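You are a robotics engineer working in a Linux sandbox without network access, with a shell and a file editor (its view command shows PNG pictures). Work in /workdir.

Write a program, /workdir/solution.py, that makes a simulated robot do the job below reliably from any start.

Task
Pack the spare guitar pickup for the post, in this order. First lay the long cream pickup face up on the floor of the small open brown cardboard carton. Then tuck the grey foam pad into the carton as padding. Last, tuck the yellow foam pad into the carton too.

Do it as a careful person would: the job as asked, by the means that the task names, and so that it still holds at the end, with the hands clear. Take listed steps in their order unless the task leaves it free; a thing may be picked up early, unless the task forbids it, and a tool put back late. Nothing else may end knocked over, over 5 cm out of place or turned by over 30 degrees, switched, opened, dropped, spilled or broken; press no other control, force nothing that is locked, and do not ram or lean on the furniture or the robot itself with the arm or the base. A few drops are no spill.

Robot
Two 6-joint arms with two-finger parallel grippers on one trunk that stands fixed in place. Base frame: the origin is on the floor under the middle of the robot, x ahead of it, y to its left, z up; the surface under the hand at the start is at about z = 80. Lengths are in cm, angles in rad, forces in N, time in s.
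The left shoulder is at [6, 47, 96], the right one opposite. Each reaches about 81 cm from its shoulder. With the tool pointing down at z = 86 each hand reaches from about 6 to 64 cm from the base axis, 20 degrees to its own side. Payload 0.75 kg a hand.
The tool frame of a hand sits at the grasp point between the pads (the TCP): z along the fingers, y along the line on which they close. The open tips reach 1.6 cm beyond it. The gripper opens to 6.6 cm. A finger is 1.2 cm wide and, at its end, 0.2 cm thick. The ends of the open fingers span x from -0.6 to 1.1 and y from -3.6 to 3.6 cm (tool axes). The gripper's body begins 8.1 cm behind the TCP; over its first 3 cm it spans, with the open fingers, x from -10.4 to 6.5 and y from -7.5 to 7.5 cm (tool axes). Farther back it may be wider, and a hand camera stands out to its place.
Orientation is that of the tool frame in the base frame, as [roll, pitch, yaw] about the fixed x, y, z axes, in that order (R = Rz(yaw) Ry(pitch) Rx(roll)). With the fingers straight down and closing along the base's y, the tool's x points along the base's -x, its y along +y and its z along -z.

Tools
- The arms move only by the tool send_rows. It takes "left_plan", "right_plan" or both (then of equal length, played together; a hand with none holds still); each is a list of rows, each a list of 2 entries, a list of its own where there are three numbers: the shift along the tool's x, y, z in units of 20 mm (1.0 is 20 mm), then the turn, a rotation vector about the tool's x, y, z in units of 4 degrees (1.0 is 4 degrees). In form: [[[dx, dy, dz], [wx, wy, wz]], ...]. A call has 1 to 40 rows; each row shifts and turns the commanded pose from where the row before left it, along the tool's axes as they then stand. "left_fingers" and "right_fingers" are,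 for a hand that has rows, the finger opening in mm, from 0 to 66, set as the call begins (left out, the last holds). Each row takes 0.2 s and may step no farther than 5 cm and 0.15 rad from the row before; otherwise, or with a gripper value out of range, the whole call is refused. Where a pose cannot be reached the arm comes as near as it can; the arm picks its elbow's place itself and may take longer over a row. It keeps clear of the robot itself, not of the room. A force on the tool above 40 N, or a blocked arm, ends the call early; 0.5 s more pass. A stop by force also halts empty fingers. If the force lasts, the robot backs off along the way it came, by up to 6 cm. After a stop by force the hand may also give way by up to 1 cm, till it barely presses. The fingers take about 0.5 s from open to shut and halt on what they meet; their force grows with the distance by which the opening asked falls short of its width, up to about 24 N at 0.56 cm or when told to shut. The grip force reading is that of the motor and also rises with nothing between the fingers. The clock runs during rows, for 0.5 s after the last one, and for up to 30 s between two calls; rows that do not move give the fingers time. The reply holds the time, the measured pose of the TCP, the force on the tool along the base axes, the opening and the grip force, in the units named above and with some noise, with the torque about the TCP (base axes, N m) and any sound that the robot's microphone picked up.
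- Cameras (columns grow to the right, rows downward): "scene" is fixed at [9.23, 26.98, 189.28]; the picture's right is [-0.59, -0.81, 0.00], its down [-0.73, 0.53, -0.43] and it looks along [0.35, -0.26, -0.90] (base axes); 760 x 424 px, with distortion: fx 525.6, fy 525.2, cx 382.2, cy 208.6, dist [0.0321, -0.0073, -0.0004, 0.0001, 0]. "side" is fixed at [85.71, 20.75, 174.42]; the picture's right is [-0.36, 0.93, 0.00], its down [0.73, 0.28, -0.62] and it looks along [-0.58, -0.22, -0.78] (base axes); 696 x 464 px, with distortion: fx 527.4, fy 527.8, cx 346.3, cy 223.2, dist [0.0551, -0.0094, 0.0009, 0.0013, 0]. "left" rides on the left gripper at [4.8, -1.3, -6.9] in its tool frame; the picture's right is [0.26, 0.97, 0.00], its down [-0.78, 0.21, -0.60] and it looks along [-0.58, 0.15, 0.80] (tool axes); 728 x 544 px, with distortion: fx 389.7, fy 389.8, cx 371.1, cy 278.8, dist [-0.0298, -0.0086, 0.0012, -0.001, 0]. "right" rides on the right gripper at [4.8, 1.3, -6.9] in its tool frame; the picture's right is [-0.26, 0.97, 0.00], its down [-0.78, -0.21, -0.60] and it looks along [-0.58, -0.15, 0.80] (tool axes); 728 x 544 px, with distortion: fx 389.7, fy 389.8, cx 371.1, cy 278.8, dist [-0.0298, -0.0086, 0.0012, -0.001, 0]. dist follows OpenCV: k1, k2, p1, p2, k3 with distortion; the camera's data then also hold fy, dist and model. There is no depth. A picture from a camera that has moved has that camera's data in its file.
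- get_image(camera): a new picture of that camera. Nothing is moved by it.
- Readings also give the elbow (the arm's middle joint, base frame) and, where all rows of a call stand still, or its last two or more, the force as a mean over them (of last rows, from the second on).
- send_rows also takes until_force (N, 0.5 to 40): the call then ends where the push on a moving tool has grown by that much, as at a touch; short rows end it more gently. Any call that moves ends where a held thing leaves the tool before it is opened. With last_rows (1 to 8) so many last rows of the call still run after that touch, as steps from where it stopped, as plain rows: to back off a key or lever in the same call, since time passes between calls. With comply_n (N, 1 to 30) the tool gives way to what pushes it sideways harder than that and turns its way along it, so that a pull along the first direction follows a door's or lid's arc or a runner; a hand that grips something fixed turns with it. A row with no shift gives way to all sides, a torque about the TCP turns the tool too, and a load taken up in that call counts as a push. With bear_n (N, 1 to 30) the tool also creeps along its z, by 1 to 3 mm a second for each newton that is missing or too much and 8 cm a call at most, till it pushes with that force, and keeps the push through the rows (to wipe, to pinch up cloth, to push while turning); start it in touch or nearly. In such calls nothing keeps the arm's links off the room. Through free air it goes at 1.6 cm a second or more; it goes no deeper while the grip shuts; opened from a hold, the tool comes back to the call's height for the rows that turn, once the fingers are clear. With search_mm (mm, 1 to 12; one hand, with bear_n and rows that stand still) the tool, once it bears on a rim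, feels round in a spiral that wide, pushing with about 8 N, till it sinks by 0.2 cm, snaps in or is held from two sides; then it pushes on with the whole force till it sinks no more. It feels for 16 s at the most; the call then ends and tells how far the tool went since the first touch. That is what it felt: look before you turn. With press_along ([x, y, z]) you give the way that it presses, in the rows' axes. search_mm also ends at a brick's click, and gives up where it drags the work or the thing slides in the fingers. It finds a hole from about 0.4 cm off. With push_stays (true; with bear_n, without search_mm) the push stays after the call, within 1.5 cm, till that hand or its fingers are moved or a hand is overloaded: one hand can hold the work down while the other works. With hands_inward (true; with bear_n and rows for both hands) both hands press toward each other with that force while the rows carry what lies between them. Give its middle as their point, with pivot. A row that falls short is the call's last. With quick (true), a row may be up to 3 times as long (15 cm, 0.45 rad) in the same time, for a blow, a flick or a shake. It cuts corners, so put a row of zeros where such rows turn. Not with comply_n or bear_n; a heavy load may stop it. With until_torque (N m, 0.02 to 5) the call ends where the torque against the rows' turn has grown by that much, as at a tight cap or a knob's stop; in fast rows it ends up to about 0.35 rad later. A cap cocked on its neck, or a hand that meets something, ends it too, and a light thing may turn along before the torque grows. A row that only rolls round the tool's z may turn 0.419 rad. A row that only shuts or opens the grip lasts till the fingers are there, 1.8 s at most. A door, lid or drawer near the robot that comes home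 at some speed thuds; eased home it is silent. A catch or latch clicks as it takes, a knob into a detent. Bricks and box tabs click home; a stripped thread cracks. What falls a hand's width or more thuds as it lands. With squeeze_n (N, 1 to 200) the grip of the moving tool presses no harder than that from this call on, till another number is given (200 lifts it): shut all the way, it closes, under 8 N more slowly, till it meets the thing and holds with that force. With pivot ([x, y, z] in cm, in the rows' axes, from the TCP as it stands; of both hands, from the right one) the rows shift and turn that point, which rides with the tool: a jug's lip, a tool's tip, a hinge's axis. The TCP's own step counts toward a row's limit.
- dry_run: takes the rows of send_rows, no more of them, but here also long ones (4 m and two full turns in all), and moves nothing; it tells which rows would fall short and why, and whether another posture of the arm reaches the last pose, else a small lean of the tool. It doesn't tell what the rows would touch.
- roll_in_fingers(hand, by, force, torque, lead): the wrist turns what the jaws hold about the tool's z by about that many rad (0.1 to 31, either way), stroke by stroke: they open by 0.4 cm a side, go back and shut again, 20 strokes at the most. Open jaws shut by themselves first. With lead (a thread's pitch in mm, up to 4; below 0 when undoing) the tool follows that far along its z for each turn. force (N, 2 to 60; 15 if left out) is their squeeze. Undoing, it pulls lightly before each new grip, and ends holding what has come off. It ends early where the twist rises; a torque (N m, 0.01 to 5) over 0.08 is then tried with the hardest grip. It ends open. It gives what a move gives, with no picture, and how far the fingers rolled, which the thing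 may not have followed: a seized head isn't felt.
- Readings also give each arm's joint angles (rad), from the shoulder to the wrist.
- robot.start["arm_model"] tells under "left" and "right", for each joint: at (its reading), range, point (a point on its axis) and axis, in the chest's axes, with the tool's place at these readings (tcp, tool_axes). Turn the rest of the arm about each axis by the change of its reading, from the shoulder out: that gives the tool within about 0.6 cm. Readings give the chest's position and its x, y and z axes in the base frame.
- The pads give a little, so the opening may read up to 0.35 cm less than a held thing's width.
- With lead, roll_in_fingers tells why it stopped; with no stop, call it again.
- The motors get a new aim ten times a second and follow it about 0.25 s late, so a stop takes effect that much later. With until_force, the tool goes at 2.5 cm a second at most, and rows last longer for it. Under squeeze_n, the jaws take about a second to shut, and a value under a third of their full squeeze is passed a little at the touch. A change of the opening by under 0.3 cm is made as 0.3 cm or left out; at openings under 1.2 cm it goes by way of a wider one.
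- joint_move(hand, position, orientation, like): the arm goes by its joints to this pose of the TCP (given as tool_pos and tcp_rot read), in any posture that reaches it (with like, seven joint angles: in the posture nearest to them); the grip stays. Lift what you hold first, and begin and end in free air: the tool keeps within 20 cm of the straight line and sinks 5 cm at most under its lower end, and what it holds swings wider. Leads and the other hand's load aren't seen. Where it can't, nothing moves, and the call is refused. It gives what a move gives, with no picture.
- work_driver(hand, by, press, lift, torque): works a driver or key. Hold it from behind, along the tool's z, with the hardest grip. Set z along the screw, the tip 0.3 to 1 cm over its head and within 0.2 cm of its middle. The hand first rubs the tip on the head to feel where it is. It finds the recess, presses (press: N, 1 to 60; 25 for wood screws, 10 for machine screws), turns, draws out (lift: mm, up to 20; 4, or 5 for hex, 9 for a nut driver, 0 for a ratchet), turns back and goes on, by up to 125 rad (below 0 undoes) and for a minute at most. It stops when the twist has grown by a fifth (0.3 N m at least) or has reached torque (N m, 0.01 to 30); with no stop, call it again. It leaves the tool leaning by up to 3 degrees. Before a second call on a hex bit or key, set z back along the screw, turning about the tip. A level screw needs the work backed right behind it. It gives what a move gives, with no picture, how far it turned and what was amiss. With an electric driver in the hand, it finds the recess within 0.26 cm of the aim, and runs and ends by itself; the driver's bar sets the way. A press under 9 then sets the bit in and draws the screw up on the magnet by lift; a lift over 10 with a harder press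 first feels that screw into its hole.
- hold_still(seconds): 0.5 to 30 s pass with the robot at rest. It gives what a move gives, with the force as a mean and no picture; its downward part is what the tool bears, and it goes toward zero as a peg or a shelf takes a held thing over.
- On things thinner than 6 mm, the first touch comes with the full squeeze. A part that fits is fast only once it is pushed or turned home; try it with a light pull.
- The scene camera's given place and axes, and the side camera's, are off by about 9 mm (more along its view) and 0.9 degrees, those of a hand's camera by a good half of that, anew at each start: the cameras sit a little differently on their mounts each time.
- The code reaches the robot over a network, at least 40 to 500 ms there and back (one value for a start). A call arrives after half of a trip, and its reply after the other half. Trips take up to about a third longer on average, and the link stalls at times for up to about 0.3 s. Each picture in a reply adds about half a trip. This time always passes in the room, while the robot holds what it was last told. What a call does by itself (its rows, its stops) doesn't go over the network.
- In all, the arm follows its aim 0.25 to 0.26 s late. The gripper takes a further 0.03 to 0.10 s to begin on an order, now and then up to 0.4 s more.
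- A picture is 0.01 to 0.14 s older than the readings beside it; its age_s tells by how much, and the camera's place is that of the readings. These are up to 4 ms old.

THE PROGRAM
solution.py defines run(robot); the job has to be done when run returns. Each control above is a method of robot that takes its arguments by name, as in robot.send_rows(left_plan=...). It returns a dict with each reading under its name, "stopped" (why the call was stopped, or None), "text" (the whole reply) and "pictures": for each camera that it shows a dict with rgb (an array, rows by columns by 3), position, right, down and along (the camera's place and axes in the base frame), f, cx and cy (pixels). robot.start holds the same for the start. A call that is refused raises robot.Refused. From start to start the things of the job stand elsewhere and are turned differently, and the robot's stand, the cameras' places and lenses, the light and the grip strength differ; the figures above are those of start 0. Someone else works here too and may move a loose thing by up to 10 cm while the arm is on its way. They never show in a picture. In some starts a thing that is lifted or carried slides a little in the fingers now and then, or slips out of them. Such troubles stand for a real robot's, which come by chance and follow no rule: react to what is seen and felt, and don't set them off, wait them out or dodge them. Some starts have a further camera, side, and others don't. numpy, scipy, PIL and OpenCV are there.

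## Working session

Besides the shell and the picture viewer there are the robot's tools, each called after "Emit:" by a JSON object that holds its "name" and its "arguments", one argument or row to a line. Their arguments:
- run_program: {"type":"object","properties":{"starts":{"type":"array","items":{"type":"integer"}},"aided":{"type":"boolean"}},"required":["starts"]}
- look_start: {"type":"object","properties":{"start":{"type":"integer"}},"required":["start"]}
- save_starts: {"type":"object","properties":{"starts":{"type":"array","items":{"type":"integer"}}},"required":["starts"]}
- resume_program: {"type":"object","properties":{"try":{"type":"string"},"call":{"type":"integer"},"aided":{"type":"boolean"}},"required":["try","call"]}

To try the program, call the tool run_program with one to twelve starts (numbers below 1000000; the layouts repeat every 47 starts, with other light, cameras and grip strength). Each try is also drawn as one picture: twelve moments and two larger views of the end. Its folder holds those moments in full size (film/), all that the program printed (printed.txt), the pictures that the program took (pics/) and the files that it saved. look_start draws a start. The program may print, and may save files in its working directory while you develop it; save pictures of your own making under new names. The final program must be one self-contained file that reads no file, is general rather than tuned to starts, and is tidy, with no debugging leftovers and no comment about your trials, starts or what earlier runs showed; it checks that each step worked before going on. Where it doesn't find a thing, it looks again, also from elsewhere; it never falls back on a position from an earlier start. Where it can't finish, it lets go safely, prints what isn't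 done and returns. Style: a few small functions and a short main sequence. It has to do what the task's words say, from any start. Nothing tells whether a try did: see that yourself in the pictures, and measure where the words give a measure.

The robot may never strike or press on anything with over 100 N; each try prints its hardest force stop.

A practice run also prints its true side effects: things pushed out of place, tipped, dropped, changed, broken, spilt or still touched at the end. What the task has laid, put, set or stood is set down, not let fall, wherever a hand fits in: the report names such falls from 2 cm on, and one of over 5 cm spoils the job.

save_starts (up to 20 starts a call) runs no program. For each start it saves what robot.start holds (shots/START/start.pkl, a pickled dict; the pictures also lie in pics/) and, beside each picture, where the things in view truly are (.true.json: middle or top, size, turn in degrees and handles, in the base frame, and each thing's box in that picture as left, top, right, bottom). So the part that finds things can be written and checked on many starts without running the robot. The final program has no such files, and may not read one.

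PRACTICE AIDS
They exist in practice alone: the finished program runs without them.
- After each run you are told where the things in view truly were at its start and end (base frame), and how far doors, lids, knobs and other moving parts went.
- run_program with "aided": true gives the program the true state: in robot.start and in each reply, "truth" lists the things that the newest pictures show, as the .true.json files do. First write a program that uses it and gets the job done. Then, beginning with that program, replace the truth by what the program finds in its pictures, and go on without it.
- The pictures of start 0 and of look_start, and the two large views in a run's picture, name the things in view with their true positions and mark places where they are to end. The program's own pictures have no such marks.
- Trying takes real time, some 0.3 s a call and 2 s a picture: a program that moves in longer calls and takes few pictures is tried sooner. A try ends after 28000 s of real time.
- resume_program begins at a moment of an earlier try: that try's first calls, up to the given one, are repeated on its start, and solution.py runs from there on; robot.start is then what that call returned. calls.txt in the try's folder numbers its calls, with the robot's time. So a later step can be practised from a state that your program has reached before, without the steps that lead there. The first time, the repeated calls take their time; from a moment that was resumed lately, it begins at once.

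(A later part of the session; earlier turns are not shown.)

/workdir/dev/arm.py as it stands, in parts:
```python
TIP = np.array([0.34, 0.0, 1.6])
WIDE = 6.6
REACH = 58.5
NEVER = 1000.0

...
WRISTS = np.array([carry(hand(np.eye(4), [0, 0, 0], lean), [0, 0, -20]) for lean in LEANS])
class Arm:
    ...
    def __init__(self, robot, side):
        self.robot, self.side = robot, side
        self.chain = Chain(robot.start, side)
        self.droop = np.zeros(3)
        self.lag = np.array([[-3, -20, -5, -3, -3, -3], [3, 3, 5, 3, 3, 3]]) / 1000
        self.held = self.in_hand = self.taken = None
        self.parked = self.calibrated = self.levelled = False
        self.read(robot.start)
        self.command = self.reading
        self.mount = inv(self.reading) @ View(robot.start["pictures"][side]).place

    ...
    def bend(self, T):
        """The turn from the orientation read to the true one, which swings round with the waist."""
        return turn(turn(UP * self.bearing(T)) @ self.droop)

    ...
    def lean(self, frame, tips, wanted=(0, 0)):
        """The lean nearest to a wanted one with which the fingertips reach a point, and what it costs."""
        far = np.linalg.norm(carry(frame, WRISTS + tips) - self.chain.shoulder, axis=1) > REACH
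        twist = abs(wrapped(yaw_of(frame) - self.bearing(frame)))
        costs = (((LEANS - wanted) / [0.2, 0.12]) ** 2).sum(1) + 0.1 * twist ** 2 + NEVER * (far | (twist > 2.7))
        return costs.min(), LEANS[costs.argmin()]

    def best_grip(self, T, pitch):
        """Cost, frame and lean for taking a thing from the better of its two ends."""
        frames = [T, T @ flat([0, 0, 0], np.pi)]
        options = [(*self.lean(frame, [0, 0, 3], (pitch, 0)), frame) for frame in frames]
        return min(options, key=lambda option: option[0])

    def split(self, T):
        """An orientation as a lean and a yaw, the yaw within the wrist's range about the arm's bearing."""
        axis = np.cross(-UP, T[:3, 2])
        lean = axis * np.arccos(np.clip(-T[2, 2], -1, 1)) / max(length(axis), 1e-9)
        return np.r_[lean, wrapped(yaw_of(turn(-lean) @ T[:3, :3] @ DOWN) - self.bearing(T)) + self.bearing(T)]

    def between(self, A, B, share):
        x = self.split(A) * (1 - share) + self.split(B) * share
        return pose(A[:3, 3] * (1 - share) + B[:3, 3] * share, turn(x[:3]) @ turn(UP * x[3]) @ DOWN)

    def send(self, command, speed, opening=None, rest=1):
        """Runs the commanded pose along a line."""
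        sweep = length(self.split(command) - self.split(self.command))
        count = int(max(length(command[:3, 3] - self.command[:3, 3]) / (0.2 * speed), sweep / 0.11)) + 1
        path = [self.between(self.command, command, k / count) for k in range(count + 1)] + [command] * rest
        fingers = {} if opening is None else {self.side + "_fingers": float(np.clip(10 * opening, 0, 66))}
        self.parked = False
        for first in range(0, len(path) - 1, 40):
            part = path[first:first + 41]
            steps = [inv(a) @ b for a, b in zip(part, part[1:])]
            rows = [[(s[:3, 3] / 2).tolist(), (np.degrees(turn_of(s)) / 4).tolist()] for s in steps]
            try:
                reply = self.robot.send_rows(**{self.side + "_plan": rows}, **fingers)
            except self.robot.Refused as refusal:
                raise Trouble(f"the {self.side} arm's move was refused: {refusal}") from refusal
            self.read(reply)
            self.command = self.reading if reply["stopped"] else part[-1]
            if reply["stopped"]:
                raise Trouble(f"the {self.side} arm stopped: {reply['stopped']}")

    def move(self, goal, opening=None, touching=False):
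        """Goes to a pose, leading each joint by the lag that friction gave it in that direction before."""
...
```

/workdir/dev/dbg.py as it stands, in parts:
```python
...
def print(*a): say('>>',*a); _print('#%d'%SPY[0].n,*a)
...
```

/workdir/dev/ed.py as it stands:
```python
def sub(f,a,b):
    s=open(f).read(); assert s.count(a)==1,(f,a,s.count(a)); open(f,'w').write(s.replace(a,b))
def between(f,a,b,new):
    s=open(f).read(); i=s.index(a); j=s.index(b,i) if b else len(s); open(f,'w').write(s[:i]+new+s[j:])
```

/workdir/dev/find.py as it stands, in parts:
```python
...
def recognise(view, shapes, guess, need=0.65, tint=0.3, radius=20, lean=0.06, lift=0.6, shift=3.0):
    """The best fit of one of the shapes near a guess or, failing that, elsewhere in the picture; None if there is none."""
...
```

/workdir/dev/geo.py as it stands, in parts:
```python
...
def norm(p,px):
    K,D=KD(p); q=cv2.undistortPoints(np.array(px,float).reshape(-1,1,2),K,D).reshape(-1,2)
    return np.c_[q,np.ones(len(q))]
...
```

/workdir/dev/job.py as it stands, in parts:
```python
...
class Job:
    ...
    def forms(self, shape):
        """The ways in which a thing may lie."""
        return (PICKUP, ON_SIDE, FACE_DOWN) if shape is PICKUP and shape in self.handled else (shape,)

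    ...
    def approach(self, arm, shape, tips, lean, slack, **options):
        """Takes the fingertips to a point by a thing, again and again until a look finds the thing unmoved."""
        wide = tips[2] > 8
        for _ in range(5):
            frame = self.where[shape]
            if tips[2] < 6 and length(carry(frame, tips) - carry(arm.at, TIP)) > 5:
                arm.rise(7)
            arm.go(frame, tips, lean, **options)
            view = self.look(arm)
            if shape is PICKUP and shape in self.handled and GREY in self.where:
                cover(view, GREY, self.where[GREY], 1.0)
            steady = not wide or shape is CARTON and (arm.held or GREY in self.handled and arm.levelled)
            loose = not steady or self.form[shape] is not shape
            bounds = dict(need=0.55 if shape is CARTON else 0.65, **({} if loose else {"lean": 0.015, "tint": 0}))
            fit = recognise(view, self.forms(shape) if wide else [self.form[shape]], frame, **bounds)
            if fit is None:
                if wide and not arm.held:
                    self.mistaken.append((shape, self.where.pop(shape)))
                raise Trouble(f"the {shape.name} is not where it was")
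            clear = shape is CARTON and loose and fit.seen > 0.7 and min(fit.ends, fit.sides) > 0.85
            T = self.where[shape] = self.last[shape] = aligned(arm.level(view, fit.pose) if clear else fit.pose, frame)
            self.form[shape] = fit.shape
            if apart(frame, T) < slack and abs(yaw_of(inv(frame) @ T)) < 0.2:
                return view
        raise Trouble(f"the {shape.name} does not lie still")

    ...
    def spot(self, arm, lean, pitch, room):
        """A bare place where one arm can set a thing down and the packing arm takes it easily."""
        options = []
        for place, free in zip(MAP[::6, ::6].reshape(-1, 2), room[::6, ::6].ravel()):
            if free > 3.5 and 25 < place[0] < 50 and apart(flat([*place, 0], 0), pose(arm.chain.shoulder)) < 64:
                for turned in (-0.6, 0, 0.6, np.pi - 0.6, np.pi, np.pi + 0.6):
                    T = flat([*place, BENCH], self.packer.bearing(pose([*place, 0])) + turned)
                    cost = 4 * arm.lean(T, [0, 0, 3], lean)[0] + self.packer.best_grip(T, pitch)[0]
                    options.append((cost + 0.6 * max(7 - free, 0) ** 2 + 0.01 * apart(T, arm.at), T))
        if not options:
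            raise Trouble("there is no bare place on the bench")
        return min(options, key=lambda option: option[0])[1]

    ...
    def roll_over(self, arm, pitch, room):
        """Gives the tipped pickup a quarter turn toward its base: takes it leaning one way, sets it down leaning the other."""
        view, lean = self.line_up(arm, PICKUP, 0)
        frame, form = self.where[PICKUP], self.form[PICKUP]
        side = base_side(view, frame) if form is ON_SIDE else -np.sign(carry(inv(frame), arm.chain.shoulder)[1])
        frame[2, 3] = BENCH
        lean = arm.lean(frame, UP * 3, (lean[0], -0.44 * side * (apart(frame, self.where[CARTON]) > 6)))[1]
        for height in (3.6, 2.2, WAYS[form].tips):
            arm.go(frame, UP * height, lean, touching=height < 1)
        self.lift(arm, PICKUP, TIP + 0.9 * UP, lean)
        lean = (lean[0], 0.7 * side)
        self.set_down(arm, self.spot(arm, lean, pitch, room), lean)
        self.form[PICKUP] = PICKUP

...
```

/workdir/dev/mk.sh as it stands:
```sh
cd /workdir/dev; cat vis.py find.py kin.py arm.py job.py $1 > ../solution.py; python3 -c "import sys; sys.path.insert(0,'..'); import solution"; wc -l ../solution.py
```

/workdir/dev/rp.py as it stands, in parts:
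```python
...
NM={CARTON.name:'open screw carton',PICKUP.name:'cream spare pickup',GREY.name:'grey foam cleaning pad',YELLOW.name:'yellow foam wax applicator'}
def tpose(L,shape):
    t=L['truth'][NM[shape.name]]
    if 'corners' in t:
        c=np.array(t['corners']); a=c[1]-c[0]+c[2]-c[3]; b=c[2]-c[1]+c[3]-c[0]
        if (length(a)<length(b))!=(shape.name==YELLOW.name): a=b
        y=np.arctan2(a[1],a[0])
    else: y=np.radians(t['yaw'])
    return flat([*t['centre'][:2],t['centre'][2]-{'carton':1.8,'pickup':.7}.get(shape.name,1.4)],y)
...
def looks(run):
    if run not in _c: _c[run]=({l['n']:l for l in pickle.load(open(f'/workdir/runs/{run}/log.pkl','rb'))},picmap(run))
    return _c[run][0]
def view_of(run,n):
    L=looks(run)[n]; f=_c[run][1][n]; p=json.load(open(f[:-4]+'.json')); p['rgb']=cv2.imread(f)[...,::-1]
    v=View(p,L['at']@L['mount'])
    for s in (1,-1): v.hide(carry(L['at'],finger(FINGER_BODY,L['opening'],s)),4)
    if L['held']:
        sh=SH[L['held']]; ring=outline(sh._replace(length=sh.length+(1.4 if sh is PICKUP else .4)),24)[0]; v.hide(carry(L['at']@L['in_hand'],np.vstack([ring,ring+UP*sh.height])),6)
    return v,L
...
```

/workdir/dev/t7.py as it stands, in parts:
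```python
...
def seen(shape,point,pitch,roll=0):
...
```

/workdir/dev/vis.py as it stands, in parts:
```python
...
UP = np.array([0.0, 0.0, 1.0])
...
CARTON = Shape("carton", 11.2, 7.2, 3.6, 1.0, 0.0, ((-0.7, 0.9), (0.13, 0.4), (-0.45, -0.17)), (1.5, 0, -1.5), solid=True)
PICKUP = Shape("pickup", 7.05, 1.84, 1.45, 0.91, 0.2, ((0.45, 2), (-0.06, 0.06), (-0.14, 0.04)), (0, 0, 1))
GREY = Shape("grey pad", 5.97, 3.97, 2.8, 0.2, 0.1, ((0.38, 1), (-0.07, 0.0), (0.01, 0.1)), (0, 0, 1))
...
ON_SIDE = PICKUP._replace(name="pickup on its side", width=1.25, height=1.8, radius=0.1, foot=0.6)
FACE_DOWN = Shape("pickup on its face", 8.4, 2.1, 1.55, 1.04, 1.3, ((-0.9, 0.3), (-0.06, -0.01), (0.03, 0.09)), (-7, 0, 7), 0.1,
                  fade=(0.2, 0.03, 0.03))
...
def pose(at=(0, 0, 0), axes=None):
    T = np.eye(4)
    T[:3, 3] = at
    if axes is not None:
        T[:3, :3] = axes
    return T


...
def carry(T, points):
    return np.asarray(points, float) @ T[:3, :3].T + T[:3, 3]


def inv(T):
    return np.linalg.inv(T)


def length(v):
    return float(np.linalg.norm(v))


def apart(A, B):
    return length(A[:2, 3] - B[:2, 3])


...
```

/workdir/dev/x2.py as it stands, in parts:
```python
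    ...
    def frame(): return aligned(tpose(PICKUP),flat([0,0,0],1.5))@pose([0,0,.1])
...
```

View /tmp/m1.png

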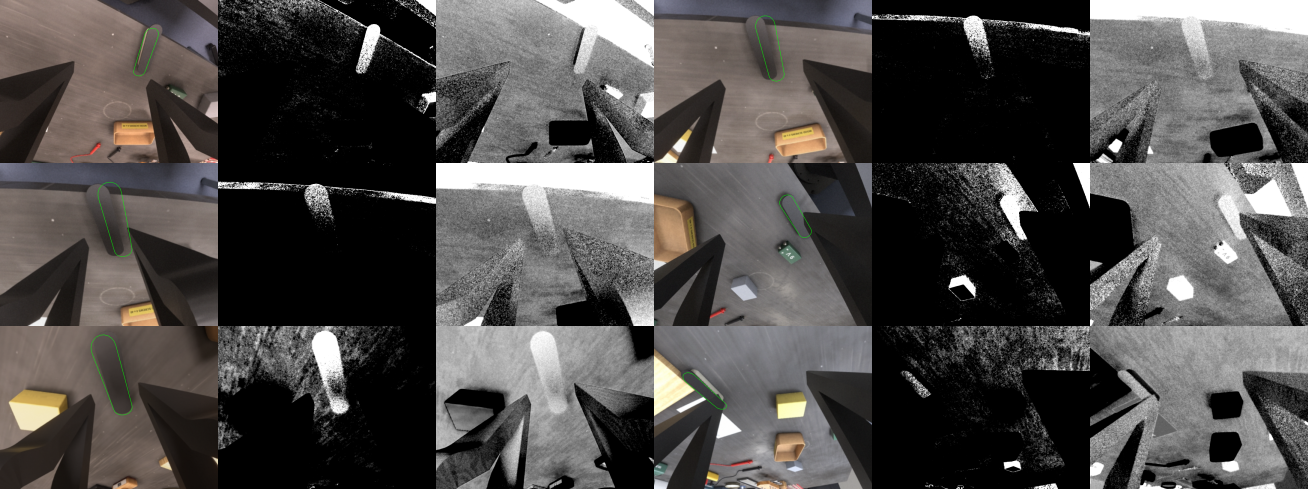

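```bash
cd /workdir/dev; cat > t13.py <<'E'
from rp import *
from multiprocessing import Pool
cases=[]
for d in sorted(glob.glob('/workdir/runs/01[456]_*')):
    run=d.split('/')[-1]; seen=set()
    for n,L in looks(run).items():
        t=L['truth'].get(NM['pickup'])
        if not t or t['tilt']<170 or L['held'] or t['centre'][2]<80: continue
        for names,solid,guess,kw,place,fit in L.get('calls',[]):
            if FACE_DOWN.name in names and length(guess[:2,3]-t['centre'][:2])<7 and solid==False and abs(guess[2,3]-80.4)>1e-3 and 'radius' not in kw:
                h=round(carry(L['at'],TIP)[2]-80); key=(L['side'],min(h,9),tuple(np.round(np.array(t['centre'])/3)))
                if key not in seen: seen.add(key); cases.append((run,n,guess,kw,h))
def f(c):
    run,n,guess,kw,h=c; v,L=view_of(run,n); T=tpose(L,PICKUP); o='%s %3d h%2d'%(run,n,h)
    for mix in ((-7,0,7),(-7,-.6,7),(-7,-1.2,7),(-5,-1.5,5)):
        sh=FACE_DOWN._replace(mix=mix); kw=dict(kw,need=.4,lean=.06,tint=0.1)
        fit=recognise(v,[sh],guess,**kw)
        o+=' | '+('None'.ljust(27) if fit is None else 'd%.1f %4.1f z%.1f e%.2f s%.2f'%(apart(fit.pose,T),carry(inv(T),fit.pose[:3,3])[1],fit.pose[2,3],fit.ends,fit.sides))
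    return o
with Pool(8) as p: print('\n'.join(p.map(f,cases)))
E
time python3 t13.py
```

```text
014_start10  35 h11 | d20.5 18.2 z79.0 e0.73 s0.73 | d20.1 17.8 z79.4 e0.91 s0.79 | d19.9 17.7 z79.4 e0.77 s0.82 | d19.6 17.5 z79.6 e0.77 s0.80
014_start12  30 h11 | d0.3 -0.2 z79.6 e0.77 s0.87 | d0.3 -0.2 z80.0 e0.95 s1.00 | d0.3 -0.3 z80.1 e0.91 s0.97 | d0.3 -0.3 z80.1 e0.86 s0.96
014_start12  38 h 7 | d0.2  0.1 z80.1 e1.00 s0.97 | d0.1  0.1 z80.1 e0.91 s1.00 | d0.5  0.1 z81.1 e0.82 s0.89 | d0.6  0.1 z81.2 e0.77 s0.67
014_start12  40 h 5 | d0.2  0.1 z80.0 e1.00 s0.90 | d0.1  0.0 z80.1 e0.95 s0.98 | d0.1  0.1 z80.4 e0.73 s0.71 | d0.5 -0.0 z80.9 e0.92 s0.73
014_start12 101 h11 | d0.2  0.2 z79.8 e0.73 s0.78 | d0.1  0.1 z79.9 e1.00 s0.99 | d0.1  0.1 z80.0 e1.00 s1.00 | d0.1  0.1 z80.0 e1.00 s1.00
014_start12 109 h 7 | d0.2 -0.1 z80.1 e0.95 s0.95 | d0.2 -0.1 z80.1 e1.00 s0.99 | d0.1 -0.1 z80.6 e1.00 s0.85 | d0.2 -0.1 z80.9 e0.91 s0.90
014_start12 111 h 4 | d0.2 -0.1 z80.0 e1.00 s0.96 | d0.2 -0.0 z80.0 e1.00 s1.00 | d0.1 -0.0 z80.1 e1.00 s0.93 | d0.1 -0.1 z80.5 e0.95 s0.89
014_start12 185 h11 | d0.1 -0.0 z79.8 e0.91 s0.98 | d0.1 -0.0 z79.9 e1.00 s0.99 | d0.1 -0.0 z80.0 e1.00 s1.00 | d0.2 -0.0 z80.1 e1.00 s1.00
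014_start12 193 h 7 | d0.3  0.2 z79.9 e1.00 s0.80 | d0.3  0.2 z80.0 e1.00 s0.98 | d0.3  0.2 z80.0 e1.00 s1.00 | d0.3  0.2 z80.0 e1.00 s0.99
014_start12 195 h 4 | d0.2  0.2 z79.8 e0.95 s0.70 | d0.2  0.2 z79.9 e1.00 s0.98 | d0.3  0.2 z80.0 e1.00 s0.99 | d0.3  0.2 z80.0 e1.00 s1.00
014_start12 208 h 6 | d0.2  0.2 z79.8 e0.95 s0.77 | d0.3  0.2 z79.9 e1.00 s1.00 | d0.3  0.2 z80.0 e1.00 s1.00 | d0.3  0.2 z80.1 e1.00 s1.00
015_start12  75 h11 | d0.2  0.1 z79.8 e1.00 s0.78 | d0.2  0.1 z80.0 e1.00 s0.99 | d0.2  0.1 z80.0 e1.00 s1.00 | d0.2  0.1 z80.1 e1.00 s1.00
015_start12  83 h 7 | d0.2  0.2 z79.8 e0.91 s0.84 | d0.2  0.2 z79.9 e1.00 s1.00 | d0.3  0.2 z80.0 e1.00 s0.99 | d0.3  0.2 z80.1 e1.00 s0.94
015_start12  85 h 4 | d0.2  0.2 z79.8 e0.77 s0.66 | d0.2  0.2 z79.9 e0.91 s0.91 | d0.2  0.2 z80.0 e1.00 s1.00 | d0.3  0.2 z80.0 e1.00 s0.99
015_start13  92 h11 | d0.5 -0.2 z80.6 e0.95 s0.92 | d0.6 -0.2 z80.8 e1.00 s0.93 | d0.8 -0.3 z81.1 e0.86 s0.87 | d1.1 -0.2 z81.4 e0.86 s0.86
015_start13  98 h 8 | d0.1 -0.0 z80.3 e1.00 s0.97 | d0.2 -0.1 z80.5 e1.00 s0.95 | d0.3 -0.0 z80.7 e0.93 s0.92 | d0.7  0.1 z81.2 e1.00 s0.94
015_start13 100 h 5 | d0.1 -0.0 z80.2 e1.00 s0.98 | d0.1 -0.0 z80.3 e1.00 s0.95 | d0.1 -0.0 z80.4 e1.00 s0.94 | d0.2 -0.0 z80.5 e0.94 s0.92
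015_start7  30 h10 | d0.5 -0.1 z80.1 e1.00 s0.85 | d0.6 -0.0 z80.3 e0.91 s0.90 | d0.8  0.1 z80.5 e0.86 s0.95 | d0.7  0.0 z80.4 e0.86 s0.95
015_start7  38 h 7 | d0.6 -0.1 z80.2 e1.00 s0.92 | d0.7 -0.1 z80.5 e1.00 s0.92 | d1.0 -0.0 z80.9 e1.00 s0.96 | d1.1 -0.0 z81.0 e1.00 s0.95
015_start7  40 h 4 | d0.7  0.0 z80.2 e1.00 s0.87 | d0.7  0.0 z80.3 e1.00 s0.97 | d0.7  0.0 z80.5 e1.00 s0.93 | d0.8  0.0 z80.6 e1.00 s0.95
015_start7  57 h 6 | d0.5 -0.0 z80.2 e1.00 s0.96 | d0.5 -0.0 z80.3 e1.00 s0.81 | d0.8 -0.0 z80.7 e1.00 s0.88 | d0.9  0.0 z80.9 e1.00 s0.89
015_start7  74 h 3 | d0.7 -0.0 z80.2 e1.00 s0.94 | d0.7 -0.0 z80.3 e1.00 s0.96 | d0.7 -0.0 z80.5 e1.00 s0.97 | d0.8 -0.0 z80.5 e1.00 s0.95
015_start7  91 h 5 | d0.6 -0.0 z80.2 e1.00 s0.92 | d0.6 -0.0 z80.3 e1.00 s0.94 | d0.7 -0.0 z80.5 e1.00 s0.94 | d0.7 -0.0 z80.6 e0.94 s0.93
015_start7 106 h 8 | d0.5 -0.0 z80.2 e1.00 s0.96 | d0.6 -0.0 z80.6 e1.00 s0.86 | d0.8 -0.0 z80.9 e1.00 s0.96 | d0.9  0.0 z81.0 e1.00 s0.95
015_start7 189 h11 | d0.6 -0.2 z80.2 e1.00 s0.91 | d0.9 -0.1 z80.8 e0.77 s0.71 | d1.2 -0.0 z81.6 e0.91 s0.90 | d1.3 -0.0 z81.8 e0.82 s0.88
015_start7 191 h 7 | d0.6  0.0 z80.2 e1.00 s0.93 | d0.7  0.1 z80.5 e1.00 s0.80 | d0.8  0.1 z80.8 e0.86 s0.88 | d0.9  0.1 z81.0 e0.92 s0.89
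015_start7 193 h 4 | d0.6  0.1 z80.2 e1.00 s0.95 | d0.6  0.1 z80.3 e1.00 s0.96 | d0.7  0.1 z80.4 e0.95 s0.90 | d0.7  0.1 z80.5 e0.80 s0.84
015_start7 210 h 5 | d0.6  0.1 z80.2 e1.00 s0.97 | d0.6  0.1 z80.3 e1.00 s0.98 | d0.7  0.1 z80.5 e1.00 s0.91 | d0.7  0.1 z80.6 e0.79 s0.85
016_start4  53 h11 | d1.2  0.0 z80.9 e0.77 s0.89 | d1.1 -0.1 z80.8 e0.64 s0.90 | d1.2 -0.0 z80.9 e0.73 s0.89 | d1.0 -0.2 z80.7 e0.73 s0.90
016_start4  59 h12 | d1.2  0.9 z80.0 e0.91 s0.92 | d1.4  0.9 z80.4 e0.64 s0.90 | d1.5  0.8 z80.6 e0.64 s0.90 | d1.6  0.8 z80.8 e0.68 s0.82
016_start4  61 h 7 | d1.1  0.8 z80.2 e0.73 s0.76 | d1.1  0.8 z80.3 e0.73 s0.85 | d1.1  0.8 z80.3 e0.82 s0.87 | d1.2  0.8 z80.5 e0.73 s0.86
016_start4  63 h 5 | d1.1  0.8 z80.2 e0.64 s0.68 | d1.0  0.8 z80.2 e0.64 s0.92 | d1.1  0.8 z80.3 e0.77 s0.89 | d1.1  0.8 z80.4 e0.82 s0.90
real	0m13.081s
user	0m23.619s
sys	0m1.791s
```

```bash
cd /workdir/dev; python3 - <<'E'
from ed import *
sub('vis.py','(-7, 0, 7), 0.1,','(-7, -0.45, 7), 0.1,')
between('job.py','            steady = not wide','            fit = recognise(view, self.forms(shape) if wide','''            steady = not wide or shape is CARTON and (arm.held or GREY in self.handled and arm.levelled)
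            tipped = self.form[shape] is not shape
            bounds = dict(need=0.55 if tipped or shape is CARTON else 0.65, tint=0 if steady else 0.3,
                          lean=0.015 if steady and not tipped else 0.06)
''')
sub('job.py','clear = shape is CARTON and loose and','clear = shape is CARTON and not steady and')
sub('job.py','arm.lean(frame, UP * 3, (lean[0]','arm.lean(frame, UP * 7, (lean[0]')
sub('job.py','4 * arm.lean(T, [0, 0, 3], lean)[0]','4 * arm.lean(T, UP * 7, lean)[0]')
sub('arm.py','self.lean(frame, [0, 0, 3], (pitch, 0))','self.lean(frame, UP * 7, (pitch, 0))')
sub('arm.py','REACH = 58.5\n','')
sub('arm.py','''        self.droop = np.zeros(3)
''','''        self.droop, self.reach = np.zeros(3), 58.2
''')
sub('arm.py','''        far = np.linalg.norm(carry(frame, WRISTS + tips) - self.chain.shoulder, axis=1) > REACH
''','''        wrists = carry(frame, tips) + WRISTS @ frame[:3, :3].T @ self.bend(frame)
        far = np.linalg.norm(wrists - self.chain.shoulder, axis=1) > self.reach
''')
sub('arm.py','''            if reply["stopped"]:
                raise''','''            if reply["stopped"]:
                # In a stretched arm the joints' friction alone can pass for a collision.
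                self.reach -= 1.0 * (self.joints[2] < 0.9 and "force" in reply["stopped"])
                raise''')
E
sh mk.sh dbg.py; grep -h -o "the [a-z]* arm stopped.*" ../runs/01*/log.txt | sed 's/row [0-9]*/row/' | sort | uniq -c
```

```text
1050 ../solution.py
      2 the left arm stopped: stopped in row (left hand): the held thing left the tool; the commanded pose is now the measured one
     12 the right arm stopped: stopped in row (right hand): the force on the tool passed its limit at 40 N (the readings are from after the stop); the commanded pose is now the measured one
      1 the right arm stopped: stopped in row (right hand): the force on the tool passed its limit at 42 N (the readings are from after the stop); the commanded pose is now the measured one
      9 the right arm stopped: stopped in row (right hand): the held thing left the tool; the commanded pose is now the measured one
```

Emit:
{"name": "run_program", "arguments": {
  "starts": [14,15,17,18,19,20,21,22],
  "aided": true
}}

```text
start 14: the program ran to its end; ended at 258 s after 179 calls; force stops 0; side effects: none; picture: runs/018_start14/film.png
truly, at the start (base frame, cm): cream spare pickup middle [39.9, -6.1, 80.7], turned -132.0 degrees; screw box top [43.5, 19.7, 80.4], turned -96.0 degrees; grey foam cleaning pad middle [48.1, 34.8, 81.4]; open screw carton middle [43.5, 19.7, 81.8], turned -96.0 degrees; yellow foam wax applicator middle [45.8, -16.2, 81.4]; nine volt battery middle [36.5, 18.5, 80.8], turned -90.0 degrees; first tuning peg middle [64.8, 28.5, 83.3], turned to 0.0 degrees (shut 0.0, open 360.0); second tuning peg middle [64.8, 25.1, 83.3], turned to 0.0 degrees (shut 0.0, open 360.0); third tuning peg middle [64.8, 21.7, 83.3], turned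 to 0.0 degrees (shut 0.0, open 360.0); first string post middle [67.9, 28.5, 85.7], turned to 0.0 degrees (shut 0.0, open 360.0); second string post middle [67.9, 25.1, 85.7], turned to 0.0 degrees (shut 0.0, open 360.0); third string post middle [67.9, 21.7, 85.7], turned to 0.0 degrees (shut 0.0, open 360.0)
truly, at the end (base frame, cm): cream spare pickup middle [40.6, 20.9, 81.1], turned -96.0 degrees; screw box top [42.8, 19.6, 80.4], turned -96.0 degrees; grey foam cleaning pad middle [44.2, 21.6, 81.9]; open screw carton middle [42.8, 19.6, 81.8], turned -96.0 degrees; yellow foam wax applicator middle [43.3, 16.5, 81.9]; nine volt battery middle [36.5, 18.5, 80.8], turned -90.0 degrees; rubber stamp middle [60.0, -56.0, 83.9], turned -90.0 degrees; ink pad lid middle [58.5, -66.5, 81.4], turned to -0.0 degrees (shut 0.0, open 115.0); black ink pad middle [58.7, -66.5, 80.6], turned -90.0 degrees
truly, parts that move: first tuning peg turns from 0 (shut) to 360 (open) degrees: 0 at the start, 0 to 0 on the way, 0 at the end; second tuning peg turns from 0 (shut) to 360 (open) degrees: 0 at the start, 0 to 0 on the way, 0 at the end; third tuning peg turns from 0 (shut) to 360 (open) degrees: 0 at the start, 0 to 0 on the way, 0 at the end; first string post turns from 0 (shut) to 360 (open) degrees: 0 at the start, 0 to 0 on the way, 0 at the end; second string post turns from 0 (shut) to 360 (open) degrees: 0 at the start, 0 to 0 on the way, 0 at the end; third string post turns from 0 (shut) to 360 (open) degrees: 0 at the start, 0 to 0 on the way, 0 at the end; ink pad lid turns from 0 (shut) to 115 (open) degrees: -0 at the start, -0 to -0 on the way, -0 at the end; sixth string post turns from 0 (shut) to 360 (open) degrees: -0 at the start, -0 to -0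 on the way, -0 at the end
#18 Trying again: the right arm stopped: stopped in row 7 (right hand): the held thing left the tool; the commanded pose is now the measured one
#30 Trying again: the pickup is not where it was
end t258 left TRUTH carton [42.8 19.6] -96 z81.8 | pick [-1.06  2.32] z81.1 yaw0 top81.9 0 | grey [-2.14 -1.18] z81.9 yaw0 top83.4  | yell [ 3.03 -0.82] z81.9 yaw-1 top83.5

start 15: the program ran to its end; ended at 238 s after 140 calls; force stops 0; side effects: none; picture: runs/018_start15/film.png
truly, at the start (base frame, cm): cream spare pickup middle [27.0, -27.5, 80.7], turned 99.0 degrees; screw box top [46.0, -7.5, 80.4], turned -82.0 degrees; grey foam cleaning pad middle [42.8, 12.6, 81.4]; open screw carton middle [46.0, -7.5, 81.8], turned -82.0 degrees; yellow foam wax applicator middle [46.0, -25.1, 81.4]; nine volt battery middle [31.5, -2.3, 80.8], turned -90.0 degrees; rubber stamp middle [55.0, -51.0, 83.9], turned -90.0 degrees; maple finish sample middle [62.0, -33.0, 80.6], turned -86.0 degrees; white index card middle [58.0, -19.0, 80.0], turned -90.0 degrees; ink pad lid middle [53.5, -61.5, 81.4], turned to -0.0 degrees (shut 0.0, open 115.0); black ink pad middle [53.7, -61.5, 80.6], turned -90.0 degrees; open wax tin middle [71.0, -50.0, 81.0], turned -105.0 degrees
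truly, at the end (base frame, cm): cream spare pickup middle [43.6, -8.6, 81.1], turned 100.0 degrees; screw box top [45.7, -7.5, 80.4], turned -80.0 degrees; grey foam cleaning pad middle [47.1, -9.2, 81.8]; open screw carton middle [45.7, -7.5, 81.8], turned -80.0 degrees; yellow foam wax applicator middle [46.0, -4.2, 81.8]; rubber stamp middle [55.0, -51.0, 83.9], turned -90.0 degrees; ink pad lid middle [53.5, -61.5, 81.4], turned to -0.0 degrees (shut 0.0, open 115.0); black ink pad middle [53.7, -61.5, 80.6], turned -90.0 degrees; first tuning peg middle [59.8, 33.5, 83.3], turned to 0.0 degrees (shut 0.0, open 360.0); second tuning peg middle [59.8, 30.1, 83.3], turned to 0.0 degrees (shut 0.0, open 360.0)
truly, parts that move: ink pad lid turns from 0 (shut) to 115 (open) degrees: -0 at the start, -0 to -0 on the way, -0 at the end; first tuning peg turns from 0 (shut) to 360 (open) degrees: 0 at the start, 0 to 0 on the way, 0 at the end; second tuning peg turns from 0 (shut) to 360 (open) degrees: 0 at the start, 0 to 0 on the way, 0 at the end; third tuning peg turns from 0 (shut) to 360 (open) degrees: 0 at the start, 0 to 0 on the way, 0 at the end; control plate tone knob turns from 0 (shut) to 300 (open) degrees: 0 at the start, 0 to 0 on the way, 0 at the end; third string post turns from 0 (shut) to 360 (open) degrees: 0 at the start, 0 to 0 on the way, 0 at the end; sixth string post turns from 0 (shut) to 360 (open) degrees: -0 at the start, -0 to -0 on the way, -0 at the end; control plate volume knob turns from 0 (shut) to 300 (open) degrees: 0 at the start, 0 to 0 on the way, 0 at the end
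end t238 right TRUTH carton [45.7 -7.5] 100 z81.8 | pick [-0.72  2.26] z81.1 yaw-0 top81.9 0 | grey [-1.92 -1.08] z81.8 yaw-1 top83.2  | yell [ 3.2  -0.87] z81.8 yaw0 top83.3

start 17: the program ran to its end; ended at 228 s after 152 calls; force stops 0; side effects: none; picture: runs/018_start17/film.png
truly, at the start (base frame, cm): cream spare pickup middle [26.7, -21.3, 80.7], turned 81.0 degrees; screw box top [49.9, -4.6, 80.4], turned 98.0 degrees; grey foam cleaning pad middle [46.1, 9.6, 81.4]; open screw carton middle [49.9, -4.6, 81.8], turned 98.0 degrees; yellow foam wax applicator middle [35.3, -16.4, 81.4]; nine volt battery middle [26.9, 1.8, 80.8], turned -90.0 degrees; white index card middle [58.0, -24.0, 80.0], turned -90.0 degrees; maple finish sample middle [62.0, -38.0, 80.6], turned -86.0 degrees; third tuning peg middle [59.8, 21.7, 83.3], turned to 0.0 degrees (shut 0.0, open 360.0); second tuning peg middle [59.8, 25.1, 83.3], turned to 0.0 degrees (shut 0.0, open 360.0); third string post middle [62.9, 21.7, 85.7], turned to 0.0 degrees (shut 0.0, open 360.0); second string post middle [62.9, 25.1, 85.7], turned to 0.0 degrees (shut 0.0, open 360.0); first tuning peg middle [59.8, 28.5, 83.3], turned to 0.0 degrees (shut 0.0, open 360.0); rubber stamp middle [55.0, -56.0, 83.9], turned -90.0 degrees
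truly, at the end (base frame, cm): cream spare pickup middle [46.8, -6.9, 81.1], turned 103.0 degrees; screw box top [48.8, -5.7, 80.4], turned 102.0 degrees; grey foam cleaning pad middle [50.2, -7.5, 81.8]; open screw carton middle [48.8, -5.7, 81.8], turned 102.0 degrees; yellow foam wax applicator middle [49.0, -2.4, 82.0]; rubber stamp middle [55.0, -56.0, 83.9], turned -90.0 degrees; ink pad lid middle [53.5, -66.5, 81.4], turned to -0.0 degrees (shut 0.0, open 115.0); black ink pad middle [53.7, -66.5, 80.6], turned -90.0 degrees
truly, parts that move: third tuning peg turns from 0 (shut) to 360 (open) degrees: 0 at the start, 0 to 0 on the way, 0 at the end; second tuning peg turns from 0 (shut) to 360 (open) degrees: 0 at the start, 0 to 0 on the way, 0 at the end; third string post turns from 0 (shut) to 360 (open) degrees: 0 at the start, 0 to 0 on the way, 0 at the end; second string post turns from 0 (shut) to 360 (open) degrees: 0 at the start, 0 to 0 on the way, 0 at the end; first tuning peg turns from 0 (shut) to 360 (open) degrees: 0 at the start, 0 to 0 on the way, 0 at the end; ink pad lid turns from 0 (shut) to 115 (open) degrees: -0 at the start, -0 to -0 on the way, -0 at the end; control plate tone knob turns from 0 (shut) to 300 (open) degrees: 0 at the start, 0 to 0 on the way, 0 at the end; sixth string post turns from 0 (shut) to 360 (open) degrees: -0 at the start, -0 to -0 on the way, -0 at the end
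#104 Trying again: the yellow pad is not where it was
end t227 right TRUTH carton [48.8 -5.7] 102 z81.8 | pick [-0.76  2.21] z81.1 yaw1 top81.9 0 | grey [-2.05 -1.  ] z81.8 yaw-1 top83.2  | yell [ 3.19 -0.88] z82.0 yaw3 top83.4

start 18: the program ran to its end; ended at 196 s after 136 calls; force stops 0; side effects: none; picture: runs/018_start18/film.png
truly, at the start (base frame, cm): cream spare pickup middle [26.7, -17.9, 80.7], turned -170.0 degrees; screw box top [44.2, -8.8, 80.4], turned -59.0 degrees; grey foam cleaning pad middle [37.9, 19.7, 81.4]; open screw carton middle [44.2, -8.8, 81.8], turned -59.0 degrees; yellow foam wax applicator middle [31.6, -25.1, 81.4]; nine volt battery middle [31.5, 2.5, 80.8], turned -90.0 degrees; third tuning peg middle [59.8, 26.7, 83.3], turned to 0.0 degrees (shut 0.0, open 360.0); red test probe middle [64.5, 5.0, 80.6], turned -90.0 degrees; black test probe middle [64.5, 13.0, 80.6], turned -90.0 degrees; third string post middle [62.9, 26.7, 85.7], turned to 0.0 degrees (shut 0.0, open 360.0); second tuning peg middle [59.8, 30.1, 83.3], turned to 0.0 degrees (shut 0.0, open 360.0); second string post middle [62.9, 30.1, 85.7], turned to 0.0 degrees (shut 0.0, open 360.0); first tuning peg middle [59.8, 33.5, 83.3], turned to 0.0 degrees (shut 0.0, open 360.0); sixth string post middle [67.1, 26.7, 85.7], turned to -0.0 degrees (shut 0.0, open 360.0); first string post middle [62.9, 33.5, 85.7], turned to 0.0 degrees (shut 0.0, open 360.0); white index card middle [58.0, -19.0, 80.0], turned -90.0 degrees
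truly, at the end (base frame, cm): cream spare pickup middle [42.0, -11.3, 81.1], turned -61.0 degrees; screw box top [43.5, -9.4, 80.4], turned -63.0 degrees; grey foam cleaning pad middle [45.4, -10.6, 81.8]; open screw carton middle [43.5, -9.4, 81.8], turned -63.0 degrees; yellow foam wax applicator middle [42.8, -6.2, 81.9]; rubber stamp middle [55.0, -51.0, 83.9], turned -90.0 degrees; ink pad lid middle [53.5, -61.5, 81.4], turned to -0.0 degrees (shut 0.0, open 115.0); black ink pad middle [53.7, -61.5, 80.6], turned -90.0 degrees; first tuning peg middle [59.8, 33.5, 83.3], turned to 0.0 degrees (shut 0.0, open 360.0)
truly, parts that move: third tuning peg turns from 0 (shut) to 360 (open) degrees: 0 at the start, 0 to 0 on the way, 0 at the end; third string post turns from 0 (shut) to 360 (open) degrees: 0 at the start, 0 to 0 on the way, 0 at the end; second tuning peg turns from 0 (shut) to 360 (open) degrees: 0 at the start, 0 to 0 on the way, 0 at the end; second string post turns from 0 (shut) to 360 (open) degrees: 0 at the start, 0 to 0 on the way, 0 at the end; first tuning peg turns from 0 (shut) to 360 (open) degrees: 0 at the start, 0 to 0 on the way, 0 at the end; sixth string post turns from 0 (shut) to 360 (open) degrees: -0 at the start, -0 to -0 on the way, -0 at the end; first string post turns from 0 (shut) to 360 (open) degrees: 0 at the start, 0 to 0 on the way, 0 at the end; ink pad lid turns from 0 (shut) to 115 (open) degrees: -0 at the start, -0 to -0 on the way, -0 at the end
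end t196 right TRUTH carton [43.5 -9.4] 117 z81.8 | pick [-1.01  2.2 ] z81.1 yaw2 top81.9 0 | grey [-1.93 -1.15] z81.8 yaw4 top83.2  | yell [ 3.17 -0.83] z81.9 yaw-0 top83.3

start 19: the program ran to its end; ended at 182 s after 134 calls; force stops 0; side effects: none; picture: runs/018_start19/film.png
truly, at the start (base frame, cm): cream spare pickup middle [35.2, -37.0, 80.7], turned -40.0 degrees; screw box top [41.9, -22.2, 80.4], turned -13.0 degrees; grey foam cleaning pad middle [29.4, -7.6, 81.4]; open screw carton middle [41.9, -22.2, 81.8], turned -13.0 degrees; yellow foam wax applicator middle [29.4, -46.2, 81.4]; first tuning peg middle [59.8, 28.5, 83.3], turned to 0.0 degrees (shut 0.0, open 360.0); cork-faced neck rest middle [65.0, 40.0, 81.8], turned -90.0 degrees; second tuning peg middle [59.8, 25.1, 83.3], turned to 0.0 degrees (shut 0.0, open 360.0); nine volt battery middle [31.5, -15.2, 80.8], turned -90.0 degrees; third tuning peg middle [59.8, 21.7, 83.3], turned to 0.0 degrees (shut 0.0, open 360.0); rubber stamp middle [55.0, -56.0, 83.9], turned -90.0 degrees; fifth tuning peg middle [70.2, 25.1, 83.3], turned to -0.0 degrees (shut 0.0, open 360.0); white index card middle [58.0, -24.0, 80.0], turned -90.0 degrees; maple finish sample middle [62.0, -38.0, 80.6], turned -86.0 degrees; sixth tuning peg middle [70.2, 21.7, 83.3], turned to -0.0 degrees (shut 0.0, open 360.0)
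truly, at the end (base frame, cm): cream spare pickup middle [40.0, -24.8, 81.1], turned -17.0 degrees; screw box top [41.7, -22.9, 80.4], turned -17.0 degrees; grey foam cleaning pad middle [39.8, -21.2, 81.8]; open screw carton middle [41.7, -22.9, 81.8], turned -17.0 degrees; yellow foam wax applicator middle [45.0, -23.0, 81.9]; rubber stamp middle [55.0, -56.0, 83.9], turned -90.0 degrees; ink pad lid middle [53.5, -66.5, 81.4], turned to -0.0 degrees (shut 0.0, open 115.0); black ink pad middle [53.7, -66.5, 80.6], turned -90.0 degrees; nine volt battery middle [31.5, -15.2, 80.8], turned -90.0 degrees
truly, parts that move: first tuning peg turns from 0 (shut) to 360 (open) degrees: 0 at the start, 0 to 0 on the way, 0 at the end; second tuning peg turns from 0 (shut) to 360 (open) degrees: 0 at the start, 0 to 0 on the way, 0 at the end; third tuning peg turns from 0 (shut) to 360 (open) degrees: 0 at the start, 0 to 0 on the way, 0 at the end; fifth tuning peg turns from 0 (shut) to 360 (open) degrees: -0 at the start, -0 to -0 on the way, -0 at the end; sixth tuning peg turns from 0 (shut) to 360 (open) degrees: -0 at the start, -0 to -0 on the way, -0 at the end; ink pad lid turns from 0 (shut) to 115 (open) degrees: -0 at the start, -0 to -0 on the way, -0 at the end; control plate tone knob turns from 0 (shut) to 300 (open) degrees: 0 at the start, 0 to 0 on the way, 0 at the end; control plate volume knob turns from 0 (shut) to 300 (open) degrees: 0 at the start, 0 to 0 on the way, 0 at the end
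#13 Trying again: the pickup is not where it was
#18 Trying again: the pickup is not where it was
end t182 right TRUTH carton [ 41.7 -22.9] -17 z81.8 | pick [-1.07  2.31] z81.1 yaw-0 top81.9 0 | grey [-2.31 -1.07] z81.8 yaw2 top83.2  | yell [ 3.19 -0.87] z81.9 yaw-1 top83.3

start 20: the program ran to its end; ended at 212 s after 140 calls; force stops 0; side effects: none; picture: runs/018_start20/film.png
truly, at the start (base frame, cm): cream spare pickup middle [26.9, 1.8, 80.7], turned -173.0 degrees; screw box top [47.5, -1.8, 80.4], turned -134.0 degrees; grey foam cleaning pad middle [45.1, 38.9, 81.4]; open screw carton middle [47.5, -1.8, 81.8], turned -134.0 degrees; yellow foam wax applicator middle [32.6, -11.0, 81.4]; nine volt battery middle [31.5, 19.4, 80.8], turned -90.0 degrees; third tuning peg middle [59.8, 26.7, 83.3], turned to 0.0 degrees (shut 0.0, open 360.0); third string post middle [62.9, 26.7, 85.7], turned to 0.0 degrees (shut 0.0, open 360.0); second tuning peg middle [59.8, 30.1, 83.3], turned to 0.0 degrees (shut 0.0, open 360.0); second string post middle [62.9, 30.1, 85.7], turned to 0.0 degrees (shut 0.0, open 360.0); first tuning peg middle [59.8, 33.5, 83.3], turned to 0.0 degrees (shut 0.0, open 360.0); first string post middle [62.9, 33.5, 85.7], turned to 0.0 degrees (shut 0.0, open 360.0); black test probe middle [64.5, 13.0, 80.6], turned -90.0 degrees; sixth string post middle [67.1, 26.7, 85.7], turned to -0.0 degrees (shut 0.0, open 360.0); white index card middle [58.0, -19.0, 80.0], turned -90.0 degrees; red test probe middle [64.5, 5.0, 80.6], turned -90.0 degrees
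truly, at the end (base frame, cm): cream spare pickup middle [44.0, -1.8, 81.1], turned -127.0 degrees; screw box top [46.3, -2.4, 80.4], turned -127.0 degrees; grey foam cleaning pad middle [46.0, -4.8, 81.8]; open screw carton middle [46.3, -2.4, 81.8], turned -127.0 degrees; yellow foam wax applicator middle [48.9, -0.4, 81.9]; rubber stamp middle [55.0, -51.0, 83.9], turned -90.0 degrees; ink pad lid middle [53.5, -61.5, 81.4], turned to -0.0 degrees (shut 0.0, open 115.0); nine volt battery middle [31.5, 19.4, 80.8], turned -90.0 degrees; black ink pad middle [53.7, -61.5, 80.6], turned -90.0 degrees; first tuning peg middle [59.8, 33.5, 83.3], turned to 0.0 degrees (shut 0.0, open 360.0)
truly, parts that move: third tuning peg turns from 0 (shut) to 360 (open) degrees: 0 at the start, 0 to 0 on the way, 0 at the end; third string post turns from 0 (shut) to 360 (open) degrees: 0 at the start, 0 to 0 on the way, 0 at the end; second tuning peg turns from 0 (shut) to 360 (open) degrees: 0 at the start, 0 to 0 on the way, 0 at the end; second string post turns from 0 (shut) to 360 (open) degrees: 0 at the start, 0 to 0 on the way, 0 at the end; first tuning peg turns from 0 (shut) to 360 (open) degrees: 0 at the start, 0 to 0 on the way, 0 at the end; first string post turns from 0 (shut) to 360 (open) degrees: 0 at the start, 0 to 0 on the way, 0 at the end; sixth string post turns from 0 (shut) to 360 (open) degrees: -0 at the start, -0 to -0 on the way, -0 at the end; ink pad lid turns from 0 (shut) to 115 (open) degrees: -0 at the start, -0 to -0 on the way, -0 at the end
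end t212 right TRUTH carton [46.3 -2.4] 53 z81.8 | pick [-0.9  2.2] z81.1 yaw0 top81.9 0 | grey [-2.1 -1.2] z81.8 yaw-2 top83.2  | yell [ 3.16 -0.87] z81.9 yaw1 top83.4

start 21: the program ran to its end; ended at 280 s after 160 calls; force stops 0; side effects: none; picture: runs/018_start21/film.png
truly, at the start (base frame, cm): cream spare pickup middle [27.4, -20.1, 80.7], turned 95.0 degrees; screw box top [45.9, -1.1, 80.4], turned 115.0 degrees; grey foam cleaning pad middle [35.4, 3.1, 81.4]; open screw carton middle [45.9, -1.1, 81.8], turned 115.0 degrees; yellow foam wax applicator middle [42.3, -13.4, 81.4]; nine volt battery middle [25.0, 6.8, 80.8], turned -90.0 degrees; third tuning peg middle [59.8, 26.7, 83.3], turned to 0.0 degrees (shut 0.0, open 360.0)
truly, at the end (base frame, cm): cream spare pickup middle [42.9, -1.1, 81.1], turned 116.0 degrees; screw box top [45.2, -0.7, 80.4], turned 116.0 degrees; grey foam cleaning pad middle [45.2, 1.7, 81.8]; open screw carton middle [45.2, -0.7, 81.8], turned 116.0 degrees; yellow foam wax applicator middle [47.4, -3.2, 81.8]; rubber stamp middle [55.0, -51.0, 83.9], turned -90.0 degrees; ink pad lid middle [53.5, -61.5, 81.4], turned to -0.0 degrees (shut 0.0, open 115.0); black ink pad middle [53.7, -61.5, 80.6], turned -90.0 degrees; first tuning peg middle [59.8, 33.5, 83.3], turned to 0.0 degrees (shut 0.0, open 360.0); second tuning peg middle [59.8, 30.1, 83.3], turned to 0.0 degrees (shut 0.0, open 360.0)
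truly, parts that move: third tuning peg turns from 0 (shut) to 360 (open) degrees: 0 at the start, 0 to 0 on the way, 0 at the end; first tuning peg turns from 0 (shut) to 360 (open) degrees: 0 at the start, 0 to 0 on the way, 0 at the end; second tuning peg turns from 0 (shut) to 360 (open) degrees: 0 at the start, 0 to 0 on the way, 0 at the end; first string post turns from 0 (shut) to 360 (open) degrees: 0 at the start, 0 to 0 on the way, 0 at the end; ink pad lid turns from 0 (shut) to 115 (open) degrees: -0 at the start, -0 to -0 on the way, -0 at the end; third string post turns from 0 (shut) to 360 (open) degrees: 0 at the start, 0 to 0 on the way, 0 at the end; control plate tone knob turns from 0 (shut) to 300 (open) degrees: 0 at the start, 0 to 0 on the way, 0 at the end; sixth string post turns from 0 (shut) to 360 (open) degrees: -0 at the start, -0 to -0 on the way, -0 at the end
end t279 left TRUTH carton [45.2 -0.7] -64 z81.8 | pick [-0.65  2.24] z81.1 yaw-0 top81.9 0 | grey [-2.16 -1.05] z81.8 yaw7 top83.2  | yell [ 3.21 -0.88] z81.8 yaw-2 top83.3

start 22: the program ran to its end; ended at 174 s after 135 calls; force stops 0; side effects: none; picture: runs/018_start22/film.png
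truly, at the start (base frame, cm): cream spare pickup middle [32.8, 11.7, 80.7], turned -26.0 degrees; screw box top [46.4, 6.1, 80.4], turned -18.0 degrees; grey foam cleaning pad middle [34.6, 32.0, 81.4]; open screw carton middle [46.4, 6.1, 81.8], turned -18.0 degrees; yellow foam wax applicator middle [48.5, -5.7, 81.4]; nine volt battery middle [31.5, 23.3, 80.8], turned -90.0 degrees; white index card middle [58.0, -19.0, 80.0], turned -90.0 degrees; third tuning peg middle [59.8, 26.7, 83.3], turned to 0.0 degrees (shut 0.0, open 360.0); red test probe middle [64.5, 5.0, 80.6], turned -90.0 degrees; second tuning peg middle [59.8, 30.1, 83.3], turned to 0.0 degrees (shut 0.0, open 360.0); third string post middle [62.9, 26.7, 85.7], turned to 0.0 degrees (shut 0.0, open 360.0)
truly, at the end (base frame, cm): cream spare pickup middle [45.8, 10.2, 81.1], turned -16.0 degrees; screw box top [46.1, 7.7, 80.4], turned -16.0 degrees; grey foam cleaning pad middle [43.8, 7.2, 81.8]; open screw carton middle [46.1, 7.7, 81.8], turned -16.0 degrees; yellow foam wax applicator middle [48.8, 6.1, 81.9]; nine volt battery middle [31.5, 23.3, 80.8], turned -90.0 degrees; rubber stamp middle [55.0, -51.0, 83.9], turned -90.0 degrees; ink pad lid middle [53.5, -61.5, 81.4], turned to -0.0 degrees (shut 0.0, open 115.0); black ink pad middle [53.7, -61.5, 80.6], turned -90.0 degrees; first tuning peg middle [59.8, 33.5, 83.3], turned to 0.0 degrees (shut 0.0, open 360.0); second tuning peg middle [59.8, 30.1, 83.3], turned to 0.0 degrees (shut 0.0, open 360.0)
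truly, parts that move: third tuning peg turns from 0 (shut) to 360 (open) degrees: 0 at the start, 0 to 0 on the way, 0 at the end; second tuning peg turns from 0 (shut) to 360 (open) degrees: 0 at the start, 0 to 0 on the way, 0 at the end; third string post turns from 0 (shut) to 360 (open) degrees: 0 at the start, 0 to 0 on the way, 0 at the end; first tuning peg turns from 0 (shut) to 360 (open) degrees: 0 at the start, 0 to 0 on the way, 0 at the end; first string post turns from 0 (shut) to 360 (open) degrees: 0 at the start, 0 to 0 on the way, 0 at the end; ink pad lid turns from 0 (shut) to 115 (open) degrees: -0 at the start, -0 to -0 on the way, -0 at the end; second string post turns from 0 (shut) to 360 (open) degrees: 0 at the start, 0 to 0 on the way, 0 at the end; sixth string post turns from 0 (shut) to 360 (open) degrees: -0 at the start, -0 to -0 on the way, -0 at the end
end t174 left TRUTH carton [46.1  7.7] -16 z81.8 | pick [-0.98  2.32] z81.1 yaw0 top81.9 0 | grey [-2.07 -1.11] z81.8 yaw-2 top83.2  | yell [ 3.04 -0.79] z81.9 yaw1 top83.4
```

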